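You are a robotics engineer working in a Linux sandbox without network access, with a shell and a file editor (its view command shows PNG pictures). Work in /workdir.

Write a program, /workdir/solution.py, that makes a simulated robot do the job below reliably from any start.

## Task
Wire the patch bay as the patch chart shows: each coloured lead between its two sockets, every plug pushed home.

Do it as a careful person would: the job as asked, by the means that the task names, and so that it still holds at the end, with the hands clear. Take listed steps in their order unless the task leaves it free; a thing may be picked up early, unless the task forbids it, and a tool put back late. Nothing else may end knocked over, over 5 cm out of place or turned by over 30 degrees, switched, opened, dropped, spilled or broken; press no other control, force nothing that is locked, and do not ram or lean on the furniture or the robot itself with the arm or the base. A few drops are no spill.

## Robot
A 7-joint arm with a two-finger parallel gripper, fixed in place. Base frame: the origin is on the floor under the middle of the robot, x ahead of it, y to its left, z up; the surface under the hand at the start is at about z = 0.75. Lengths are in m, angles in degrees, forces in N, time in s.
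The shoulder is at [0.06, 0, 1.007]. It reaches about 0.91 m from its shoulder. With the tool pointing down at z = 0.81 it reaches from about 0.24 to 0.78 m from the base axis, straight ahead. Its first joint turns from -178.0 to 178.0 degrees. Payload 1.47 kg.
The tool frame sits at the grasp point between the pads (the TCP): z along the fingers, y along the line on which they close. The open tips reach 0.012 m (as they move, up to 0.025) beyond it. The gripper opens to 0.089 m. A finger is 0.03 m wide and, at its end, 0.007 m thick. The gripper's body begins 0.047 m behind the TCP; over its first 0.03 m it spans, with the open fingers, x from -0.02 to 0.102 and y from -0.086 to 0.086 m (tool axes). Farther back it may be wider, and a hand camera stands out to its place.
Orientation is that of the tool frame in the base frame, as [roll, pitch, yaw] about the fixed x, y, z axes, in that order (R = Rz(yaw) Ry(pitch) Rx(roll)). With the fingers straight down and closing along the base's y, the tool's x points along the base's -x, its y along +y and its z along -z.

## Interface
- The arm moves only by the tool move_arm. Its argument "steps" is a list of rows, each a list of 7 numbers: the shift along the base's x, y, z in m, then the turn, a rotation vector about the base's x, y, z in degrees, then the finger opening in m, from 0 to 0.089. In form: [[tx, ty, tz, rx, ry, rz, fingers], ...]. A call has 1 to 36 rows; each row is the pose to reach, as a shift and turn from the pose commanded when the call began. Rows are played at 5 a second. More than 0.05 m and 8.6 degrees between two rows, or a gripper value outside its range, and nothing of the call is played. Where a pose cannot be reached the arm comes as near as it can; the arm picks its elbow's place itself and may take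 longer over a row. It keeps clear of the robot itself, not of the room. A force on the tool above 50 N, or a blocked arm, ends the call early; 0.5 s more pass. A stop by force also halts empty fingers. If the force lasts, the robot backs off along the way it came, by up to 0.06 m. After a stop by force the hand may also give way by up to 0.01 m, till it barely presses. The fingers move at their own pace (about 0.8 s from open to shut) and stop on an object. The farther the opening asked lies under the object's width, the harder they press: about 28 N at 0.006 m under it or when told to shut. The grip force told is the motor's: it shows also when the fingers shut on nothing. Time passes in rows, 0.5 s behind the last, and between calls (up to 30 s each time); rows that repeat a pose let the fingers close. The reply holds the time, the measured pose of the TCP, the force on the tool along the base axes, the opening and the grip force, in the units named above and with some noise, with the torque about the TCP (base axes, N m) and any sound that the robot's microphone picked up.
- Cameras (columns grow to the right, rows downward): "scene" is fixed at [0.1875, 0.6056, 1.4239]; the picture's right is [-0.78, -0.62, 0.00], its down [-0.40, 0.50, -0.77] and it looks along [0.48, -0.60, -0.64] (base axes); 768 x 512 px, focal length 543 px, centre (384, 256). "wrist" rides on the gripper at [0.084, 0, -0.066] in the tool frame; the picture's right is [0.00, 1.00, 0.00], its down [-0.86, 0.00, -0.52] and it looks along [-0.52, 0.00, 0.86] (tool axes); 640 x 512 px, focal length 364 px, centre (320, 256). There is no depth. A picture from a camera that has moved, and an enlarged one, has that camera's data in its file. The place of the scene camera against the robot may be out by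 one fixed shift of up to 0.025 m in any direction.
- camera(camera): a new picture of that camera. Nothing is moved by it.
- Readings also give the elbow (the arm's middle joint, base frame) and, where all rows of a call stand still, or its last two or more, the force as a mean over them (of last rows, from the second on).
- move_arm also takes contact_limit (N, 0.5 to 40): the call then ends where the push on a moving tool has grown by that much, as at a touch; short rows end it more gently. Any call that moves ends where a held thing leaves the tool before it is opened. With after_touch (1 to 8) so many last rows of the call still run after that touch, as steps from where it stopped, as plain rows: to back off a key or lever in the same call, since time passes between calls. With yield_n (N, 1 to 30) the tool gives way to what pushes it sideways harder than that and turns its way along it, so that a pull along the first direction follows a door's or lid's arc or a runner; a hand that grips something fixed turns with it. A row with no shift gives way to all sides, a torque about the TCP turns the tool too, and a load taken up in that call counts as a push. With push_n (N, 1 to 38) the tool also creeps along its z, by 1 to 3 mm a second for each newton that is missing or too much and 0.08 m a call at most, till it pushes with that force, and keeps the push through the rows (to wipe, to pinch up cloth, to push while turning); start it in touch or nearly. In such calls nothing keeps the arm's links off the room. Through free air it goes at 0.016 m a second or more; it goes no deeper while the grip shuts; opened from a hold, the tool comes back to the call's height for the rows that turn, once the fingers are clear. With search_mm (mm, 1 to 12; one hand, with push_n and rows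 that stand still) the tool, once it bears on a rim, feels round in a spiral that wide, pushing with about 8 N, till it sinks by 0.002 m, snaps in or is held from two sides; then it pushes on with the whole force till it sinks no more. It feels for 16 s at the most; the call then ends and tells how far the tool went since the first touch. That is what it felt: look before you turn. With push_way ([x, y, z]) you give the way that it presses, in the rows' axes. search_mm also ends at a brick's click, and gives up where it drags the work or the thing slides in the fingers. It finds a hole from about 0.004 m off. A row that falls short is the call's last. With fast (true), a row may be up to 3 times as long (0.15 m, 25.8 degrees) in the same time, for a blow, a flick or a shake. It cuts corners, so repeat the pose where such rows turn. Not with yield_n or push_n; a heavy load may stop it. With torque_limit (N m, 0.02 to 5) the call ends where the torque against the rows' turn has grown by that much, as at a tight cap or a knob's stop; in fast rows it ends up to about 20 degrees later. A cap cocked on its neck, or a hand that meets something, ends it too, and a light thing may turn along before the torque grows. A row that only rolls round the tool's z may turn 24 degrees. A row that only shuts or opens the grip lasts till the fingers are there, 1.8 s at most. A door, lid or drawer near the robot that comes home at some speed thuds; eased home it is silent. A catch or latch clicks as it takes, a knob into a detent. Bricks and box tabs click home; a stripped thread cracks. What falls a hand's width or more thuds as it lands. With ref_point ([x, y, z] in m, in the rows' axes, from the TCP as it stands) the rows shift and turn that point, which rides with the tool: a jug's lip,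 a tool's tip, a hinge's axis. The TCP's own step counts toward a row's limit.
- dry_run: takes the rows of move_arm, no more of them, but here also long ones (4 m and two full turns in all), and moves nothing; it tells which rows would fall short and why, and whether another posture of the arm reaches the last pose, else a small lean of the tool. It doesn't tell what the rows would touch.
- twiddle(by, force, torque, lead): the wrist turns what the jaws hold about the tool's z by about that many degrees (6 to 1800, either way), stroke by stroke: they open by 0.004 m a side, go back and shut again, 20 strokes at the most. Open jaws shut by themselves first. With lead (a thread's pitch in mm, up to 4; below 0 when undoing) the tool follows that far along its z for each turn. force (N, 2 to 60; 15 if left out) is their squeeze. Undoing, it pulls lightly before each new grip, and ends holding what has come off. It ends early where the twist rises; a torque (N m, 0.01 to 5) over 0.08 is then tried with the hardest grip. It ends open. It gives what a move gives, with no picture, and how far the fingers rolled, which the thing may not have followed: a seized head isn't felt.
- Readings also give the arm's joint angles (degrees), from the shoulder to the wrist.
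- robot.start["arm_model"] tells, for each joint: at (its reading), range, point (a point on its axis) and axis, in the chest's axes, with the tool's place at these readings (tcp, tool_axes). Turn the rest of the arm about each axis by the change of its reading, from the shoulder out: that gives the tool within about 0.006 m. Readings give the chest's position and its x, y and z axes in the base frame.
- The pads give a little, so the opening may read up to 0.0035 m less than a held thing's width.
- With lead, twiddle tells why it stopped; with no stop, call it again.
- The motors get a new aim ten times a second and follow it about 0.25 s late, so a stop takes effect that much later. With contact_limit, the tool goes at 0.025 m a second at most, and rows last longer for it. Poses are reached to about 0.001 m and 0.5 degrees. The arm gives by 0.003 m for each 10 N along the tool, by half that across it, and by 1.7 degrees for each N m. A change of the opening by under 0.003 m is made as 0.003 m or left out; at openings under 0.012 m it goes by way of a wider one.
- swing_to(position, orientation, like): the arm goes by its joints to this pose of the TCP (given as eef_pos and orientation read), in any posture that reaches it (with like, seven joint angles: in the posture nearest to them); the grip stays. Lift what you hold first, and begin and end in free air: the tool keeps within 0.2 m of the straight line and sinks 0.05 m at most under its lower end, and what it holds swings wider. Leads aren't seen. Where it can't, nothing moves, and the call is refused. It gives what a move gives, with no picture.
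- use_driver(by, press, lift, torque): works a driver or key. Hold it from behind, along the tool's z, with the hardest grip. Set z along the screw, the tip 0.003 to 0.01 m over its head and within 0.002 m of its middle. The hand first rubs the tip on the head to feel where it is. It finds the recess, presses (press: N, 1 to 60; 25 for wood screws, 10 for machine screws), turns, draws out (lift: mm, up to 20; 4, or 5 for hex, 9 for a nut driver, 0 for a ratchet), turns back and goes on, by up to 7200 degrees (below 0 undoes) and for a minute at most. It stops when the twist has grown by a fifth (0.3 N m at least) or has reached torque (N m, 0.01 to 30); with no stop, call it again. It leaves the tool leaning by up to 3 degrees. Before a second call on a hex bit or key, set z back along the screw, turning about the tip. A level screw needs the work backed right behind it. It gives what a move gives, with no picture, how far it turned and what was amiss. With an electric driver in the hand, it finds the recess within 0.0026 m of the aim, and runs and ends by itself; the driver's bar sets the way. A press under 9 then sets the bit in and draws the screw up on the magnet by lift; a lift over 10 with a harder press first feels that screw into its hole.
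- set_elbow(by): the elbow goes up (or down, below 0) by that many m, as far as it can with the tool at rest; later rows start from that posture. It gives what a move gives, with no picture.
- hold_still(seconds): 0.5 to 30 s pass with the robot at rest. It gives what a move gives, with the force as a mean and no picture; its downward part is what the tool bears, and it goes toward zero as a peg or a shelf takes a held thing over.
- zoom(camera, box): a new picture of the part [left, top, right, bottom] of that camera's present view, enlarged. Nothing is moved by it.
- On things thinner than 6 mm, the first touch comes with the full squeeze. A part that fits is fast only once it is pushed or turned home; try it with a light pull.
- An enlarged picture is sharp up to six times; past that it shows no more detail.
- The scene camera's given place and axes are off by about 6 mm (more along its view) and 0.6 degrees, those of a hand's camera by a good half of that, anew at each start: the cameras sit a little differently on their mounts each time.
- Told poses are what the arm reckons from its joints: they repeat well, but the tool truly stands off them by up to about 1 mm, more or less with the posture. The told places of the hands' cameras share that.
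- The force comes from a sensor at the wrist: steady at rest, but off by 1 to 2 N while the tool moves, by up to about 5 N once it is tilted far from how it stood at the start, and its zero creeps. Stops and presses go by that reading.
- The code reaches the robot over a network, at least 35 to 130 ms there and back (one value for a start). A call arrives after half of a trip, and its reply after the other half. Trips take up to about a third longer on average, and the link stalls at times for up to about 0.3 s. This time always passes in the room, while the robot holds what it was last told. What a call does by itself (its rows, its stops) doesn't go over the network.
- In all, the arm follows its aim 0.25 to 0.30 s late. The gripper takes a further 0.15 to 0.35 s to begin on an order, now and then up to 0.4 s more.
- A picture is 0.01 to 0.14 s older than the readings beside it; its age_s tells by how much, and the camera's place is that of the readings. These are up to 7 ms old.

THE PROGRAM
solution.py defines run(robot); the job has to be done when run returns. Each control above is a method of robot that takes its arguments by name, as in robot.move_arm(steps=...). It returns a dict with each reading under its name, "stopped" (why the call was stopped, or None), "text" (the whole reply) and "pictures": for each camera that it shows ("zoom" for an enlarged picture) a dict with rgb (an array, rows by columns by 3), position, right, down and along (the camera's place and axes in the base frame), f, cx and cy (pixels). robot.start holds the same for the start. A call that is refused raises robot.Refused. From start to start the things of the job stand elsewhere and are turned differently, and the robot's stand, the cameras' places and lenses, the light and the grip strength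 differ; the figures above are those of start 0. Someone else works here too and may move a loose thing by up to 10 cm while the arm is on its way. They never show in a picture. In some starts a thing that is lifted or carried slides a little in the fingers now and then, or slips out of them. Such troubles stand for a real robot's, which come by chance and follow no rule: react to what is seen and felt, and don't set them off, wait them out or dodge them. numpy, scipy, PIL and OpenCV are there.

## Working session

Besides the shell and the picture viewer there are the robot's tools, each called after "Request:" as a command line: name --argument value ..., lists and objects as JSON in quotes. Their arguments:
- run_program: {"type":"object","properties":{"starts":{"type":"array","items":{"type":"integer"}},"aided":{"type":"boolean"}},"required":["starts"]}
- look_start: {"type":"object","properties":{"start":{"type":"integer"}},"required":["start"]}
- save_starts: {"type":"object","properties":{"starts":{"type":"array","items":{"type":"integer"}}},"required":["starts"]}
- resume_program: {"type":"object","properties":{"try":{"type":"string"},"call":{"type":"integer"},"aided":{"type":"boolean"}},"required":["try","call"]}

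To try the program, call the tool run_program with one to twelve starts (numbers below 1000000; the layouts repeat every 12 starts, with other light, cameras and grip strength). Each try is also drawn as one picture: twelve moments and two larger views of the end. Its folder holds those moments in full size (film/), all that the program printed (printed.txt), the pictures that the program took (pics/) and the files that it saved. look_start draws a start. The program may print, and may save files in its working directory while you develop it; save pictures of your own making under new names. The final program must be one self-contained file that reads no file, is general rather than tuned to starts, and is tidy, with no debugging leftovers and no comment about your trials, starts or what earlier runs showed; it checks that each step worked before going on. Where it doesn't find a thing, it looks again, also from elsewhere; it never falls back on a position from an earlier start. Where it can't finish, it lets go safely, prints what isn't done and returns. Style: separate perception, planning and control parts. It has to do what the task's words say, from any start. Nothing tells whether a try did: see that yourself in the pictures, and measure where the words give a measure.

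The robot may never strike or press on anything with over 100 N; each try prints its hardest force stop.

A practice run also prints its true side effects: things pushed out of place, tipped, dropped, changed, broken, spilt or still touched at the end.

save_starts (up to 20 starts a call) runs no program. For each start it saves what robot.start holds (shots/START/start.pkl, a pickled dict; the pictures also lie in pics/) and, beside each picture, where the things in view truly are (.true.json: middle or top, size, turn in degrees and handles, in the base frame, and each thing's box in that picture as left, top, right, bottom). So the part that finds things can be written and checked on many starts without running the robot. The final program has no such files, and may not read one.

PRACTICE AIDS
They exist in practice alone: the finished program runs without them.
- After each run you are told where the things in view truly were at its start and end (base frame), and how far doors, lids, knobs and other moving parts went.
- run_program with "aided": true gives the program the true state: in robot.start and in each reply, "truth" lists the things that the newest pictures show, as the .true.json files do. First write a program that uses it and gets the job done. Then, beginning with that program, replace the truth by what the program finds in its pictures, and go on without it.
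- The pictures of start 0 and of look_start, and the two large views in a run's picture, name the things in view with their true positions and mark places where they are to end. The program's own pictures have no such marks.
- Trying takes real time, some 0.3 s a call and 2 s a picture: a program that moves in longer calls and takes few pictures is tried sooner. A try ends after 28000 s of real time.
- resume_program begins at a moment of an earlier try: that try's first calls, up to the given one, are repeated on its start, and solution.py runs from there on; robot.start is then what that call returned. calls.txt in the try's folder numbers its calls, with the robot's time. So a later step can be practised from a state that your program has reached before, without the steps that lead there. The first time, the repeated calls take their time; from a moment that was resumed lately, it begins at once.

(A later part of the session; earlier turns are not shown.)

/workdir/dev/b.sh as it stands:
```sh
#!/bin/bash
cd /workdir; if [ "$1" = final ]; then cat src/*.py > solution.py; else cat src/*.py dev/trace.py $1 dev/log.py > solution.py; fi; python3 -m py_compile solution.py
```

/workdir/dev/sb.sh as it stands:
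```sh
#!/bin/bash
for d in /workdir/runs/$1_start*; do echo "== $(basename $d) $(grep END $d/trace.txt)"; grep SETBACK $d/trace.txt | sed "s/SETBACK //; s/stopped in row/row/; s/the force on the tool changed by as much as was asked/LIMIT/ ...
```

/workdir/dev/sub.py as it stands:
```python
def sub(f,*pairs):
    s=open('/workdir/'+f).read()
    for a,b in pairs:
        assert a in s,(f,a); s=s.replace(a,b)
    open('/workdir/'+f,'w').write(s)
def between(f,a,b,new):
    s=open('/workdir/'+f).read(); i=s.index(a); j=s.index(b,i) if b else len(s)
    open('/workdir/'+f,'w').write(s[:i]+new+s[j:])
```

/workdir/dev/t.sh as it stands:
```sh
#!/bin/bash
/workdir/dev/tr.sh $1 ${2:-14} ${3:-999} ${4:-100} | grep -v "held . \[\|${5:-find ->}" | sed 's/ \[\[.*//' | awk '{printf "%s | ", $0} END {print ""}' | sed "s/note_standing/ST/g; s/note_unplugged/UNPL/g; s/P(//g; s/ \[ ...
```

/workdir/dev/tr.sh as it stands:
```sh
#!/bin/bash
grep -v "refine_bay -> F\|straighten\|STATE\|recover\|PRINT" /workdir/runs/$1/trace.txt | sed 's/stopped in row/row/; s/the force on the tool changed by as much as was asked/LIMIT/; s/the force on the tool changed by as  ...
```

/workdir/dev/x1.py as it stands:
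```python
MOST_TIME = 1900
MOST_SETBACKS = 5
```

Request:
resume_program --try "025_start63" --call 145 --aided true

```text
start 63: the program ran to its end; ended at 808 s after 180 calls; force stops 0; side effects: none; picture: runs/029_start63/film.png
truly, at the start (base frame, m): green patch lead middle [0.539, 0.253, 0.756]; green plug middle [0.452, 0.337, 0.757], turned -123.0 degrees; green plug middle [0.424, 0.297, 0.757], turned -122.0 degrees; white patch lead middle [0.514, 0.224, 0.755]; white plug middle [0.398, 0.183, 0.757], turned -58.0 degrees; white plug middle [0.422, 0.144, 0.757], turned -61.0 degrees; red patch lead middle [0.707, 0.158, 0.753]; red plug middle [0.589, 0.189, 0.757], turned -94.0 degrees; red plug middle [0.586, 0.144, 0.757], turned -94.0 degrees; blue patch lead middle [0.535, -0.198, 0.753]; blue plug middle [0.426, -0.143, 0.757], turned -106.0 degrees; blue plug middle [0.414, -0.188, 0.757], turned -106.0 degrees; yellow patch lead middle [0.743, -0.328, 0.753]; yellow plug middle [0.622, -0.337, 0.757], turned -75.0 degrees; yellow plug middle [0.634, -0.382, 0.757], turned -75.0 degrees; purple patch lead middle [0.633, -0.527, 0.753]
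truly, at the end (base frame, m): green patch lead middle [0.557, 0.153, 0.756]; green plug middle [0.445, 0.195, 0.757], turned -103.0 degrees; green plug middle [0.439, 0.179, 0.757], turned -110.0 degrees; white patch lead middle [0.566, -0.141, 0.899]; white plug middle [0.613, -0.113, 0.813], turned 167.0 degrees; white plug middle [0.554, -0.066, 0.813], turned -113.0 degrees; red patch lead middle [0.707, 0.158, 0.753]; red plug middle [0.589, 0.189, 0.757], turned -94.0 degrees; red plug middle [0.586, 0.144, 0.757], turned -94.0 degrees; blue patch lead middle [0.576, -0.102, 0.863]; blue plug middle [0.548, -0.101, 0.813], turned -25.0 degrees; blue plug middle [0.606, -0.149, 0.813], turned -174.0 degrees; yellow patch lead middle [0.743, -0.328, 0.753]; yellow plug middle [0.622, -0.337, 0.757], turned -75.0 degrees; yellow plug middle [0.634, -0.382, 0.757], turned -75.0 degrees; purple patch lead middle [0.525, -0.1, 0.849]
cut short
5 home 0 setbacks
```

```bash
cd /workdir; dev/t.sh 029_start63 0 999 170
```

```text
#0 insert_second blue [0.442 -0.107 0.756] az76 dr0 | #4 REGRIP 3 [-3.5 -0. -3.4] 5.9 s43 | #7 ST 13 blue 0.011 | #8 HEIGHT 13 0.2 0.813 | #11 move_lead white [0.413 0.139 0.761] az-151 dr17 | #16 insert_first white [0.466 -0.020 0.758] az71 dr7 | #22 ST 5 white 0.010 | #23 HEIGHT 5 -0.2 0.813 | #25 insert_second white [0.410 -0.026 0.760] az115 dr16 | #29 REGRIP 3 [0.2 0. -3.2] 9.8 s27 | #32 ST 12 white 0.012 | #33 HEIGHT 12 0.3 0.813 | #35 move_lead purple [0.507 -0.498 0.756] az156 dr-0 | #40 insert_first purple [0.445 0.026 0.756] az82 dr-0 | #46 ST 4 purple 0.011 | #47 HEIGHT 4 -0.0 0.813 | #48 END 5 home 0 setbacks 808.0 | 
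```

```bash
cd /workdir && printf 'MOST_TIME = 2400\nMOST_SETBACKS = 6\n' > dev/x1.py && dev/b.sh dev/x1.py && cp -r src old/src4
```

```text
(no output)
```

Request:
run_program --starts '[72,73,74,75,76,77,78,79,80,81,82,83]' --aided true

```text
start 72: the program ran to its end; ended at 1401 s after 581 calls; force stops 0; side effects: none; picture: runs/030_start72/film.png
truly, at the start (base frame, m): green patch lead middle [0.607, 0.322, 0.753]; green plug middle [0.488, 0.347, 0.757], turned -91.0 degrees; green plug middle [0.487, 0.301, 0.757], turned -91.0 degrees; white patch lead middle [0.589, 0.223, 0.753]; white plug middle [0.468, 0.245, 0.757], turned -89.0 degrees; white plug middle [0.469, 0.199, 0.757], turned -89.0 degrees; red patch lead middle [0.81, 0.153, 0.753]; red plug middle [0.695, 0.193, 0.757], turned -98.0 degrees; red plug middle [0.688, 0.148, 0.757], turned -98.0 degrees; blue patch lead middle [0.669, -0.28, 0.753]; blue plug middle [0.549, -0.256, 0.757], turned -90.0 degrees; blue plug middle [0.549, -0.302, 0.757], turned -90.0 degrees; yellow patch lead middle [0.711, -0.361, 0.754]; yellow plug middle [0.592, -0.334, 0.757], turned -92.0 degrees; yellow plug middle [0.591, -0.38, 0.757], turned -92.0 degrees; purple patch lead middle [0.589, -0.38, 0.753]
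truly, at the end (base frame, m): green patch lead middle [0.602, -0.051, 0.889]; green plug middle [0.658, -0.04, 0.813], turned -175.0 degrees; green plug middle [0.601, 0.039, 0.813], turned -170.0 degrees; white patch lead middle [0.608, -0.149, 0.887]; white plug middle [0.65, -0.112, 0.813], turned -179.0 degrees; white plug middle [0.589, -0.068, 0.813], turned -173.0 degrees; red patch lead middle [0.632, 0.036, 0.922]; red plug middle [0.671, 0.067, 0.813], turned 178.0 degrees; red plug middle [0.605, 0.075, 0.813], turned -151.0 degrees; blue patch lead middle [0.598, -0.183, 0.884]; blue plug middle [0.646, -0.147, 0.813], turned 177.0 degrees; blue plug middle [0.585, -0.104, 0.813], turned -113.0 degrees; yellow patch lead middle [0.631, -0.003, 0.929]; yellow plug middle [0.667, 0.031, 0.813], turned 176.0 degrees; yellow plug middle [0.597, 0.003, 0.813], turned -83.0 degrees; purple patch lead middle [0.614, -0.135, 0.928]
All leads are wired.
12 home 0 setbacks

start 73: the program ran to its end; ended at 1547 s after 645 calls; force stops 0; side effects: none; picture: runs/030_start73/film.png
truly, at the start (base frame, m): green patch lead middle [0.55, 0.426, 0.753]; green plug middle [0.435, 0.385, 0.757], turned -60.0 degrees; green plug middle [0.458, 0.346, 0.757], turned -60.0 degrees; white patch lead middle [0.765, 0.256, 0.753]; white plug middle [0.653, 0.304, 0.757], turned -102.0 degrees; white plug middle [0.643, 0.259, 0.757], turned -102.0 degrees; red patch lead middle [0.518, 0.136, 0.753]; red plug middle [0.411, 0.134, 0.757], turned -97.0 degrees; red plug middle [0.405, 0.089, 0.757], turned -97.0 degrees; blue patch lead middle [0.697, -0.282, 0.753]; blue plug middle [0.58, -0.246, 0.757], turned -97.0 degrees; blue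 plug middle [0.575, -0.291, 0.757], turned -97.0 degrees; yellow patch lead middle [0.569, -0.403, 0.753]; yellow plug middle [0.471, -0.333, 0.757], turned -118.0 degrees; yellow plug middle [0.449, -0.374, 0.757], turned -118.0 degrees; purple patch lead middle [0.724, -0.445, 0.753]
truly, at the end (base frame, m): green patch lead middle [0.548, -0.041, 0.886]; green plug middle [0.603, -0.022, 0.813], turned -175.0 degrees; green plug middle [0.534, 0.047, 0.813], turned -149.0 degrees; white patch lead middle [0.57, -0.137, 0.888]; white plug middle [0.605, -0.094, 0.813], turned -171.0 degrees; white plug middle [0.538, -0.061, 0.813], turned -141.0 degrees; red patch lead middle [0.589, 0.055, 0.913]; red plug middle [0.598, 0.086, 0.813], turned -163.0 degrees; red plug middle [0.532, 0.083, 0.813], turned -134.0 degrees; blue patch lead middle [0.564, -0.173, 0.883]; blue plug middle [0.607, -0.13, 0.813], turned 179.0 degrees; blue plug middle [0.539, -0.097, 0.813], turned -104.0 degrees; yellow patch lead middle [0.583, 0.007, 0.923]; yellow plug middle [0.6, 0.05, 0.813], turned -177.0 degrees; yellow plug middle [0.535, 0.011, 0.813], turned -15.0 degrees; purple patch lead middle [0.577, -0.125, 0.927]
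All leads are wired.
12 home 1 setbacks

start 74: the program ran to its end; ended at 1427 s after 588 calls; force stops 0; side effects: none; picture: runs/030_start74/film.png
truly, at the start (base frame, m): green patch lead middle [0.526, 0.388, 0.753]; green plug middle [0.427, 0.419, 0.757], turned -119.0 degrees; green plug middle [0.405, 0.379, 0.757], turned -119.0 degrees; white patch lead middle [0.782, 0.339, 0.753]; white plug middle [0.67, 0.387, 0.757], turned -104.0 degrees; white plug middle [0.659, 0.343, 0.757], turned -104.0 degrees; red patch lead middle [0.592, 0.354, 0.753]; red plug middle [0.478, 0.308, 0.757], turned -57.0 degrees; red plug middle [0.503, 0.27, 0.757], turned -57.0 degrees; blue patch lead middle [0.691, -0.164, 0.753]; blue plug middle [0.571, -0.142, 0.757], turned -90.0 degrees; blue plug middle [0.572, -0.188, 0.757], turned -90.0 degrees; yellow patch lead middle [0.654, -0.278, 0.753]; yellow plug middle [0.535, -0.252, 0.757], turned -91.0 degrees; yellow plug middle [0.534, -0.298, 0.757], turned -91.0 degrees; purple patch lead middle [0.754, -0.283, 0.756]
truly, at the end (base frame, m): green patch lead middle [0.571, 0.08, 0.919]; green plug middle [0.589, 0.077, 0.813], turned -164.0 degrees; green plug middle [0.509, 0.134, 0.813], turned -119.0 degrees; white patch lead middle [0.575, -0.039, 0.892]; white plug middle [0.604, 0.007, 0.813], turned -165.0 degrees; white plug middle [0.532, 0.028, 0.813], turned -99.0 degrees; red patch lead middle [0.537, 0.142, 0.923]; red plug middle [0.566, 0.183, 0.813], turned -168.0 degrees; red plug middle [0.502, 0.169, 0.813], turned -151.0 degrees; blue patch lead middle [0.577, -0.076, 0.887]; blue plug middle [0.611, -0.028, 0.813], turned -167.0 degrees; blue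 plug middle [0.539, -0.007, 0.813], turned -95.0 degrees; yellow patch lead middle [0.56, 0.099, 0.923]; yellow plug middle [0.574, 0.148, 0.813], turned -170.0 degrees; yellow plug middle [0.517, 0.099, 0.813], turned 1.0 degrees; purple patch lead middle [0.582, -0.028, 0.927]
All leads are wired.
12 home 0 setbacks

start 75: the program ran to its end; ended at 1373 s after 525 calls; force stops 0; side effects: none; picture: runs/030_start75/film.png
truly, at the start (base frame, m): green patch lead middle [0.539, 0.253, 0.756]; green plug middle [0.452, 0.337, 0.757], turned -123.0 degrees; green plug middle [0.424, 0.297, 0.757], turned -122.0 degrees; white patch lead middle [0.514, 0.224, 0.755]; white plug middle [0.398, 0.183, 0.757], turned -58.0 degrees; white plug middle [0.422, 0.144, 0.757], turned -61.0 degrees; red patch lead middle [0.707, 0.158, 0.753]; red plug middle [0.589, 0.189, 0.757], turned -94.0 degrees; red plug middle [0.586, 0.144, 0.757], turned -94.0 degrees; blue patch lead middle [0.535, -0.198, 0.753]; blue plug middle [0.426, -0.143, 0.757], turned -106.0 degrees; blue plug middle [0.414, -0.188, 0.757], turned -106.0 degrees; yellow patch lead middle [0.743, -0.328, 0.753]; yellow plug middle [0.622, -0.337, 0.757], turned -75.0 degrees; yellow plug middle [0.634, -0.382, 0.757], turned -75.0 degrees; purple patch lead middle [0.633, -0.527, 0.753]
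truly, at the end (base frame, m): green patch lead middle [0.431, 0.055, 0.759]; green plug middle [0.564, 0.12, 0.759], turned -65.0 degrees; green plug middle [0.323, 0.13, 0.759], turned 47.0 degrees; white patch lead middle [0.441, -0.116, 0.763]; white plug middle [0.417, -0.003, 0.758], turned -138.0 degrees; white plug middle [0.484, -0.026, 0.757], turned 132.0 degrees; red patch lead middle [0.707, 0.158, 0.753]; red plug middle [0.589, 0.189, 0.757], turned -94.0 degrees; red plug middle [0.586, 0.144, 0.757], turned -95.0 degrees; blue patch lead middle [0.627, -0.171, 0.884]; blue plug middle [0.576, -0.115, 0.813], turned 103.0 degrees; blue plug middle [0.641, -0.153, 0.813], turned -77.0 degrees; yellow patch lead middle [0.743, -0.328, 0.753]; yellow plug middle [0.622, -0.337, 0.757], turned -74.0 degrees; yellow plug middle [0.634, -0.382, 0.757], turned -75.0 degrees; purple patch lead middle [0.633, -0.527, 0.753]
cut short
2 home 6 setbacks

start 76: the program ran to its end; ended at 1635 s after 695 calls; force stops 0; side effects: none; picture: runs/030_start76/film.png
truly, at the start (base frame, m): green patch lead middle [0.528, 0.325, 0.753]; green plug middle [0.419, 0.271, 0.757], turned -53.0 degrees; green plug middle [0.447, 0.234, 0.757], turned -53.0 degrees; white patch lead middle [0.734, 0.291, 0.753]; white plug middle [0.615, 0.317, 0.757], turned -91.0 degrees; white plug middle [0.614, 0.271, 0.757], turned -91.0 degrees; red patch lead middle [0.76, 0.185, 0.753]; red plug middle [0.66, 0.219, 0.757], turned -86.0 degrees; red plug middle [0.663, 0.173, 0.757], turned -86.0 degrees; blue patch lead middle [0.759, -0.23, 0.753]; blue plug middle [0.643, -0.267, 0.757], turned -62.0 degrees; blue plug middle [0.665,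 -0.307, 0.757], turned -62.0 degrees; yellow patch lead middle [0.627, -0.37, 0.753]; yellow plug middle [0.527, -0.3, 0.757], turned -114.0 degrees; yellow plug middle [0.508, -0.342, 0.757], turned -114.0 degrees; purple patch lead middle [0.621, -0.452, 0.753]
truly, at the end (base frame, m): green patch lead middle [0.551, -0.043, 0.894]; green plug middle [0.608, -0.031, 0.813], turned 176.0 degrees; green plug middle [0.546, 0.044, 0.813], turned -168.0 degrees; white patch lead middle [0.564, -0.143, 0.89]; white plug middle [0.604, -0.103, 0.813], turned 177.0 degrees; white plug middle [0.54, -0.064, 0.813], turned 173.0 degrees; red patch lead middle [0.557, 0.081, 0.913]; red plug middle [0.614, 0.076, 0.818], turned -177.0 degrees; red plug middle [0.548, 0.08, 0.813], turned 129.0 degrees; blue patch lead middle [0.555, -0.177, 0.887]; blue plug middle [0.602, -0.139, 0.813], turned 166.0 degrees; blue plug middle [0.538, -0.1, 0.813], turned -111.0 degrees; yellow patch lead middle [0.577, 0.006, 0.929]; yellow plug middle [0.612, 0.041, 0.813], turned -171.0 degrees; yellow plug middle [0.544, 0.008, 0.813], turned -76.0 degrees; purple patch lead middle [0.566, -0.128, 0.928]
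All leads are wired.
12 home 1 setbacks

start 77: the program ran to its end; ended at 1511 s after 613 calls; force stops 0; side effects: none; picture: runs/030_start77/film.png
truly, at the start (base frame, m): green patch lead middle [0.536, 0.313, 0.753]; green plug middle [0.421, 0.272, 0.757], turned -60.0 degrees; green plug middle [0.444, 0.232, 0.757], turned -60.0 degrees; white patch lead middle [0.756, 0.281, 0.753]; white plug middle [0.635, 0.295, 0.757], turned -86.0 degrees; white plug middle [0.638, 0.249, 0.757], turned -86.0 degrees; red patch lead middle [0.671, 0.17, 0.753]; red plug middle [0.554, 0.205, 0.757], turned -96.0 degrees; red plug middle [0.55, 0.16, 0.757], turned -96.0 degrees; blue patch lead middle [0.771, -0.27, 0.753]; blue plug middle [0.649, -0.266, 0.757], turned -81.0 degrees; blue plug middle [0.657, -0.312, 0.757], turned -81.0 degrees; yellow patch lead middle [0.591, -0.312, 0.753]; yellow plug middle [0.483, -0.252, 0.757], turned -92.0 degrees; yellow plug middle [0.481, -0.297, 0.757], turned -92.0 degrees; purple patch lead middle [0.648, -0.498, 0.753]
truly, at the end (base frame, m): green patch lead middle [0.523, -0.035, 0.896]; green plug middle [0.581, -0.021, 0.813], turned -179.0 degrees; green plug middle [0.51, 0.047, 0.813], turned -103.0 degrees; white patch lead middle [0.548, -0.129, 0.905]; white plug middle [0.586, -0.092, 0.813], turned -176.0 degrees; white plug middle [0.517, -0.061, 0.813], turned -161.0 degrees; red patch lead middle [0.505, 0.037, 0.879]; red plug middle [0.573, 0.087, 0.813], turned -177.0 degrees; red plug middle [0.507, 0.083, 0.813], turned -141.0 degrees; blue patch lead middle [0.547, -0.173, 0.862]; blue plug middle [0.588, -0.128, 0.813], turned -175.0 degrees; blue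 plug middle [0.52, -0.097, 0.813], turned -102.0 degrees; yellow patch lead middle [0.521, 0.012, 0.924]; yellow plug middle [0.576, 0.051, 0.813], turned -177.0 degrees; yellow plug middle [0.512, 0.011, 0.813], turned -126.0 degrees; purple patch lead middle [0.545, -0.12, 0.927]
All leads are wired.
12 home 1 setbacks

start 78: the program ran to its end; ended at 1621 s after 651 calls; force stops 0; side effects: none; picture: runs/030_start78/film.png
truly, at the start (base frame, m): green patch lead middle [0.717, 0.452, 0.753]; green plug middle [0.599, 0.42, 0.757], turned -64.0 degrees; green plug middle [0.62, 0.378, 0.757], turned -64.0 degrees; white patch lead middle [0.56, 0.287, 0.755]; white plug middle [0.445, 0.292, 0.759], turned 79.0 degrees; white plug middle [0.445, 0.252, 0.757], turned 113.0 degrees; red patch lead middle [0.562, 0.211, 0.753]; red plug middle [0.446, 0.171, 0.757], turned -62.0 degrees; red plug middle [0.467, 0.137, 0.757], turned -63.0 degrees; blue patch lead middle [0.6, -0.25, 0.753]; blue plug middle [0.48, -0.224, 0.757], turned -88.0 degrees; blue plug middle [0.481, -0.27, 0.757], turned -88.0 degrees; yellow patch lead middle [0.651, -0.407, 0.753]; yellow plug middle [0.55, -0.339, 0.757], turned -114.0 degrees; yellow plug middle [0.532, -0.381, 0.757], turned -111.0 degrees; purple patch lead middle [0.719, -0.474, 0.757]
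truly, at the end (base frame, m): green patch lead middle [0.617, -0.05, 0.911]; green plug middle [0.67, -0.045, 0.813], turned -179.0 degrees; green plug middle [0.604, 0.027, 0.813], turned -166.0 degrees; white patch lead middle [0.614, -0.147, 0.896]; white plug middle [0.67, -0.117, 0.813], turned -14.0 degrees; white plug middle [0.604, -0.081, 0.813], turned 16.0 degrees; red patch lead middle [0.603, 0.016, 0.881]; red plug middle [0.67, 0.063, 0.813], turned 164.0 degrees; red plug middle [0.604, 0.063, 0.813], turned -105.0 degrees; blue patch lead middle [0.624, -0.194, 0.885]; blue plug middle [0.67, -0.153, 0.813], turned 168.0 degrees; blue plug middle [0.604, -0.117, 0.813], turned -137.0 degrees; yellow patch lead middle [0.627, 0.002, 0.93]; yellow plug middle [0.67, 0.027, 0.813], turned 178.0 degrees; yellow plug middle [0.604, -0.009, 0.813], turned -101.0 degrees; purple patch lead middle [0.606, -0.125, 0.917]
All leads are wired.
12 home 2 setbacks

start 79: the program ran to its end; ended at 1970 s after 834 calls; force stops 0; side effects: none; picture: runs/030_start79/film.png
truly, at the start (base frame, m): green patch lead middle [0.524, 0.421, 0.753]; green plug middle [0.408, 0.4, 0.757], turned -77.0 degrees; green plug middle [0.418, 0.356, 0.757], turned -77.0 degrees; white patch lead middle [0.69, 0.379, 0.753]; white plug middle [0.57, 0.404, 0.757], turned -91.0 degrees; white plug middle [0.569, 0.358, 0.757], turned -91.0 degrees; red patch lead middle [0.592, 0.278, 0.753]; red plug middle [0.47, 0.29, 0.757], turned -85.0 degrees; red plug middle [0.474, 0.244, 0.757], turned -85.0 degrees; blue patch lead middle [0.749, -0.177, 0.753]; blue plug middle [0.649, -0.155, 0.757], turned -94.0 degrees; blue plug middle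 [0.646, -0.201, 0.757], turned -94.0 degrees; yellow patch lead middle [0.601, -0.242, 0.753]; yellow plug middle [0.479, -0.242, 0.757], turned -78.0 degrees; yellow plug middle [0.488, -0.287, 0.757], turned -78.0 degrees; purple patch lead middle [0.703, -0.385, 0.753]
truly, at the end (base frame, m): green patch lead middle [0.518, 0.002, 0.894]; green plug middle [0.567, 0.016, 0.813], turned -144.0 degrees; green plug middle [0.505, 0.09, 0.813], turned -152.0 degrees; white patch lead middle [0.524, -0.096, 0.886]; white plug middle [0.564, -0.056, 0.813], turned -173.0 degrees; white plug middle [0.5, -0.017, 0.813], turned -168.0 degrees; red patch lead middle [0.541, 0.091, 0.923]; red plug middle [0.573, 0.123, 0.813], turned -174.0 degrees; red plug middle [0.507, 0.126, 0.813], turned -140.0 degrees; blue patch lead middle [0.544, -0.127, 0.88]; blue plug middle [0.562, -0.092, 0.813], turned -175.0 degrees; blue plug middle [0.498, -0.053, 0.813], turned -109.0 degrees; yellow patch lead middle [0.538, 0.027, 0.877]; yellow plug middle [0.571, 0.087, 0.813], turned 167.0 degrees; yellow plug middle [0.503, 0.055, 0.813], turned -13.0 degrees; purple patch lead middle [0.527, -0.092, 0.924]
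All leads are wired.
12 home 5 setbacks

start 80: the program ran to its end; ended at 1116 s after 472 calls; force stops 0; side effects: none; picture: runs/030_start80/film.png
truly, at the start (base frame, m): green patch lead middle [0.61, 0.433, 0.753]; green plug middle [0.491, 0.407, 0.757], turned -67.0 degrees; green plug middle [0.509, 0.365, 0.757], turned -67.0 degrees; white patch lead middle [0.579, 0.26, 0.753]; white plug middle [0.458, 0.28, 0.757], turned -88.0 degrees; white plug middle [0.46, 0.234, 0.757], turned -88.0 degrees; red patch lead middle [0.697, 0.204, 0.753]; red plug middle [0.575, 0.199, 0.757], turned -77.0 degrees; red plug middle [0.585, 0.154, 0.757], turned -77.0 degrees; blue patch lead middle [0.644, -0.244, 0.753]; blue plug middle [0.523, -0.255, 0.757], turned -74.0 degrees; blue plug middle [0.536, -0.299, 0.757], turned -74.0 degrees; yellow patch lead middle [0.694, -0.349, 0.753]; yellow plug middle [0.572, -0.346, 0.757], turned -81.0 degrees; yellow plug middle [0.579, -0.391, 0.757], turned -81.0 degrees; purple patch lead middle [0.702, -0.422, 0.753]
truly, at the end (base frame, m): green patch lead middle [0.61, 0.433, 0.753]; green plug middle [0.491, 0.407, 0.757], turned -67.0 degrees; green plug middle [0.509, 0.365, 0.757], turned -67.0 degrees; white patch lead middle [0.53, -0.147, 0.888]; white plug middle [0.575, -0.105, 0.813], turned -165.0 degrees; white plug middle [0.507, -0.072, 0.813], turned -104.0 degrees; red patch lead middle [0.697, 0.204, 0.753]; red plug middle [0.575, 0.199, 0.757], turned -77.0 degrees; red plug middle [0.585, 0.154, 0.757], turned -77.0 degrees; blue patch lead middle [0.53, -0.182, 0.889]; blue plug middle [0.576, -0.141, 0.813], turned -175.0 degrees; blue plug middle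 [0.509, -0.108, 0.813], turned -104.0 degrees; yellow patch lead middle [0.694, -0.349, 0.753]; yellow plug middle [0.572, -0.346, 0.757], turned -81.0 degrees; yellow plug middle [0.579, -0.391, 0.757], turned -81.0 degrees; purple patch lead middle [0.489, -0.125, 0.84]
cut short
5 home 6 setbacks

start 81: the program ran to its end; ended at 2004 s after 778 calls; force stops 0; side effects: none; picture: runs/030_start81/film.png
truly, at the start (base frame, m): green patch lead middle [0.7, 0.326, 0.753]; green plug middle [0.58, 0.303, 0.757], turned -68.0 degrees; green plug middle [0.598, 0.26, 0.757], turned -68.0 degrees; white patch lead middle [0.648, 0.157, 0.753]; white plug middle [0.536, 0.207, 0.757], turned -103.0 degrees; white plug middle [0.526, 0.162, 0.757], turned -103.0 degrees; red patch lead middle [0.541, -0.031, 0.753]; red plug middle [0.452, 0.052, 0.757], turned -122.0 degrees; red plug middle [0.427, 0.014, 0.757], turned -122.0 degrees; blue patch lead middle [0.523, -0.304, 0.754]; blue plug middle [0.452, -0.245, 0.757], turned -67.0 degrees; blue plug middle [0.47, -0.287, 0.757], turned -67.0 degrees; yellow patch lead middle [0.553, -0.436, 0.753]; yellow plug middle [0.441, -0.387, 0.757], turned -103.0 degrees; yellow plug middle [0.431, -0.432, 0.757], turned -103.0 degrees; purple patch lead middle [0.604, -0.516, 0.753]
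truly, at the end (base frame, m): green patch lead middle [0.7, 0.326, 0.753]; green plug middle [0.58, 0.303, 0.757], turned -68.0 degrees; green plug middle [0.598, 0.26, 0.757], turned -68.0 degrees; white patch lead middle [0.52, -0.234, 0.846]; white plug middle [0.64, -0.22, 0.813], turned 115.0 degrees; white plug middle [0.458, -0.191, 0.757], turned 148.0 degrees; red patch lead middle [0.41, 0.253, 0.758]; red plug middle [0.344, 0.387, 0.757], turned -133.0 degrees; red plug middle [0.348, 0.28, 0.757], turned 180.0 degrees; blue patch lead middle [0.343, 0.343, 0.763]; blue plug middle [0.341, 0.448, 0.757], turned -105.0 degrees; blue plug middle [0.238, 0.356, 0.757], turned -62.0 degrees; yellow patch lead middle [0.546, 0.438, 0.754]; yellow plug middle [0.412, 0.45, 0.757], turned -86.0 degrees; yellow plug middle [0.453, 0.359, 0.757], turned -69.0 degrees; purple patch lead middle [0.604, -0.516, 0.753]
cut short
1 home 6 setbacks

start 82: the program ran to its end; ended at 1466 s after 603 calls; force stops 0; side effects: none; picture: runs/030_start82/film.png
truly, at the start (base frame, m): green patch lead middle [0.55, 0.406, 0.753]; green plug middle [0.461, 0.49, 0.757], turned -123.0 degrees; green plug middle [0.436, 0.451, 0.757], turned -123.0 degrees; white patch lead middle [0.639, 0.323, 0.754]; white plug middle [0.543, 0.395, 0.757], turned -121.0 degrees; white plug middle [0.52, 0.355, 0.757], turned -121.0 degrees; red patch lead middle [0.735, 0.25, 0.753]; red plug middle [0.617, 0.283, 0.757], turned -95.0 degrees; red plug middle [0.613, 0.237, 0.757], turned -95.0 degrees; blue patch lead middle [0.67, -0.164, 0.753]; blue plug middle [0.549, -0.151, 0.757], turned -85.0 degrees; blue plug middle [0.553, -0.197, 0.757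], turned -85.0 degrees; yellow patch lead middle [0.568, -0.262, 0.753]; yellow plug middle [0.453, -0.221, 0.757], turned -99.0 degrees; yellow plug middle [0.446, -0.266, 0.757], turned -99.0 degrees; purple patch lead middle [0.786, -0.299, 0.753]
truly, at the end (base frame, m): green patch lead middle [0.552, 0.044, 0.882]; green plug middle [0.606, 0.064, 0.813], turned -167.0 degrees; green plug middle [0.536, 0.131, 0.813], turned -106.0 degrees; white patch lead middle [0.579, -0.051, 0.889]; white plug middle [0.611, -0.008, 0.813], turned -167.0 degrees; white plug middle [0.543, 0.023, 0.813], turned -135.0 degrees; red patch lead middle [0.566, 0.134, 0.922]; red plug middle [0.599, 0.172, 0.813], turned -167.0 degrees; red plug middle [0.533, 0.167, 0.813], turned -160.0 degrees; blue patch lead middle [0.573, -0.087, 0.887]; blue plug middle [0.613, -0.044, 0.813], turned 180.0 degrees; blue plug middle [0.545, -0.012, 0.813], turned -102.0 degrees; yellow patch lead middle [0.584, 0.092, 0.923]; yellow plug middle [0.601, 0.136, 0.813], turned -178.0 degrees; yellow plug middle [0.538, 0.095, 0.813], turned -10.0 degrees; purple patch lead middle [0.588, -0.036, 0.927]
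All leads are wired.
12 home 0 setbacks

start 83: the program ran to its end; ended at 1750 s after 720 calls; force stops 0; side effects: none; picture: runs/030_start83/film.png
truly, at the start (base frame, m): green patch lead middle [0.571, 0.238, 0.753]; green plug middle [0.475, 0.314, 0.757], turned -117.0 degrees; green plug middle [0.454, 0.273, 0.757], turned -117.0 degrees; white patch lead middle [0.734, 0.271, 0.753]; white plug middle [0.629, 0.333, 0.757], turned -110.0 degrees; white plug middle [0.614, 0.29, 0.757], turned -110.0 degrees; red patch lead middle [0.599, 0.084, 0.753]; red plug middle [0.488, 0.136, 0.757], turned -104.0 degrees; red plug middle [0.477, 0.091, 0.757], turned -104.0 degrees; blue patch lead middle [0.822, -0.175, 0.753]; blue plug middle [0.708, -0.217, 0.757], turned -59.0 degrees; blue plug middle [0.732, -0.257, 0.757], turned -59.0 degrees; yellow patch lead middle [0.671, -0.219, 0.753]; yellow plug middle [0.549, -0.224, 0.757], turned -77.0 degrees; yellow plug middle [0.559, -0.269, 0.757], turned -77.0 degrees; purple patch lead middle [0.604, -0.346, 0.753]
truly, at the end (base frame, m): green patch lead middle [0.631, 0.016, 0.888]; green plug middle [0.688, 0.027, 0.813], turned 177.0 degrees; green plug middle [0.626, 0.102, 0.813], turned -116.0 degrees; white patch lead middle [0.643, -0.083, 0.894]; white plug middle [0.684, -0.045, 0.813], turned -179.0 degrees; white plug middle [0.62, -0.006, 0.813], turned -167.0 degrees; red patch lead middle [0.633, 0.101, 0.853]; red plug middle [0.627, 0.138, 0.813], turned 160.0 degrees; red plug middle [0.693, 0.135, 0.813], turned 170.0 degrees; blue patch lead middle [0.635, -0.116, 0.894]; blue plug middle [0.683, -0.081, 0.813], turned 172.0 degrees; blue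 plug middle [0.618, -0.042, 0.813], turned -148.0 degrees; yellow patch lead middle [0.668, 0.06, 0.925]; yellow plug middle [0.691, 0.099, 0.813], turned -178.0 degrees; yellow plug middle [0.624, 0.066, 0.813], turned -17.0 degrees; purple patch lead middle [0.64, -0.063, 0.928]
All leads are wired.
12 home 3 setbacks
```

```bash
cd /workdir && dev/sb.sh 030 170
```

```text
== 030_start72 #162 END 12 home 0 setbacks 1401.4
== 030_start73 #175 END 12 home 1 setbacks 1546.6
#70 a pose is out of reach [move_lead, pick_up, close_in, look_from, travel, move, play] 
== 030_start74 #165 END 12 home 0 setbacks 1427.3
== 030_start75 #139 END 2 home 6 setbacks 1372.6
#33 row 13: LIMIT [move_lead, pick_up, shut_on, move_until_touch] 
#56 the plug does not show between the fingers [insert_second, regrip, check_hold] x2
#97 row 12: LIMIT [move_lead, pick_up, shut_on, move_until_touch] 
#130 the fingers missed the barrel [insert_first, pick_up, shut_on] 
#138 the plug does not show between the fingers [insert_first, insert, enter, take_aim, check_hold] 
== 030_start76 #193 END 12 home 1 setbacks 1635.1
#64 row 5: LIMIT [insert_second, insert, enter] 
== 030_start77 #169 END 12 home 1 setbacks 1511.4
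#128 the plug does not show between the fingers [insert_second, regrip, check_hold] 
== 030_start78 #178 END 12 home 2 setbacks 1620.9
#69 a pose is out of reach [move_lead, pick_up, close_in, look_from, travel, move, play] 
== 030_start79 #232 END 12 home 5 setbacks 1970.2
#32 the plug does not show between the fingers [insert_second, regrip, check_hold] 
#91 the sockets are not where they were [insert_second, insert, enter, take_aim, needed] 
#101 the plug is not where it was [insert_second, pick_up, close_in, needed] 
#115 the plug does not show between the fingers [insert_second, regrip, check_hold] x2
== 030_start80 #124 END 5 home 6 setbacks 1116.0
#62 the plug does not show between the fingers [insert_second, regrip, check_hold] x3
#109 the plug does not show between the fingers [insert_second, insert, enter, take_aim, check_hold] 
#116 the plug does not show between the fingers [insert_second, regrip, check_hold] x2
== 030_start81 #181 END 1 home 6 setbacks 2003.7
#56 the plug does not show between the fingers [insert_second, regrip, check_hold] x6
== 030_start82 #167 END 12 home 0 setbacks 1466.2
== 030_start83 #189 END 12 home 3 setbacks 1749.8
#136 a pose is out of reach [insert_first, insert, _press, press_home, let_go, move, play] 
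#172 the plug does not show between the fingers [insert_second, regrip, check_hold] 
```

```bash
cd /workdir && wc -l src/* && cat dev/b.sh dev/x1.py dev/ed.py && ls runs | tail -20
```

```text
  179 src/a_geometry.py
  129 src/b_bay.py
   70 src/c_chart.py
  276 src/d_plugs.py
  154 src/e_room.py
  298 src/f_plans.py
  130 src/g_arm.py
  493 src/h_job.py
 1729 total
#!/bin/bash
cd /workdir; if [ "$1" = final ]; then cat src/*.py > solution.py; else cat src/*.py dev/trace.py $1 dev/log.py > solution.py; fi; python3 -m py_compile solution.py
MOST_TIME = 2400
MOST_SETBACKS = 6
exec(open('/workdir/dev/sub.py').read())
import re
def fn(f,name,new):
    p='/workdir/src/'+f+'.py'; s=open(p).read()
    m=re.search(r'^( *)def '+name+r'\(.*?\n(?=\n*(?:\Z|(?!\1 |\n)))',s,re.S|re.M); assert m,name
    a,b=m.span()
    if not new:
        while b<len(s) and s[b]=='\n': b+=1
    open(p,'w').write(s[:a]+new.lstrip('\n')+s[b:])
def rep(f,a,b,n=1):
    p='/workdir/src/'+f+'.py'; s=open(p).read(); assert s.count(a)==n,(a,s.count(a)); open(p,'w').write(s.replace(a,b))
025_start68
025_start69
025_start70
025_start71
026_start67
027_start67
028_start63
029_start63
030_start72
030_start73
030_start74
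030_start75
030_start76
030_start77
030_start78
030_start79
030_start80
030_start81
030_start82
030_start83
```

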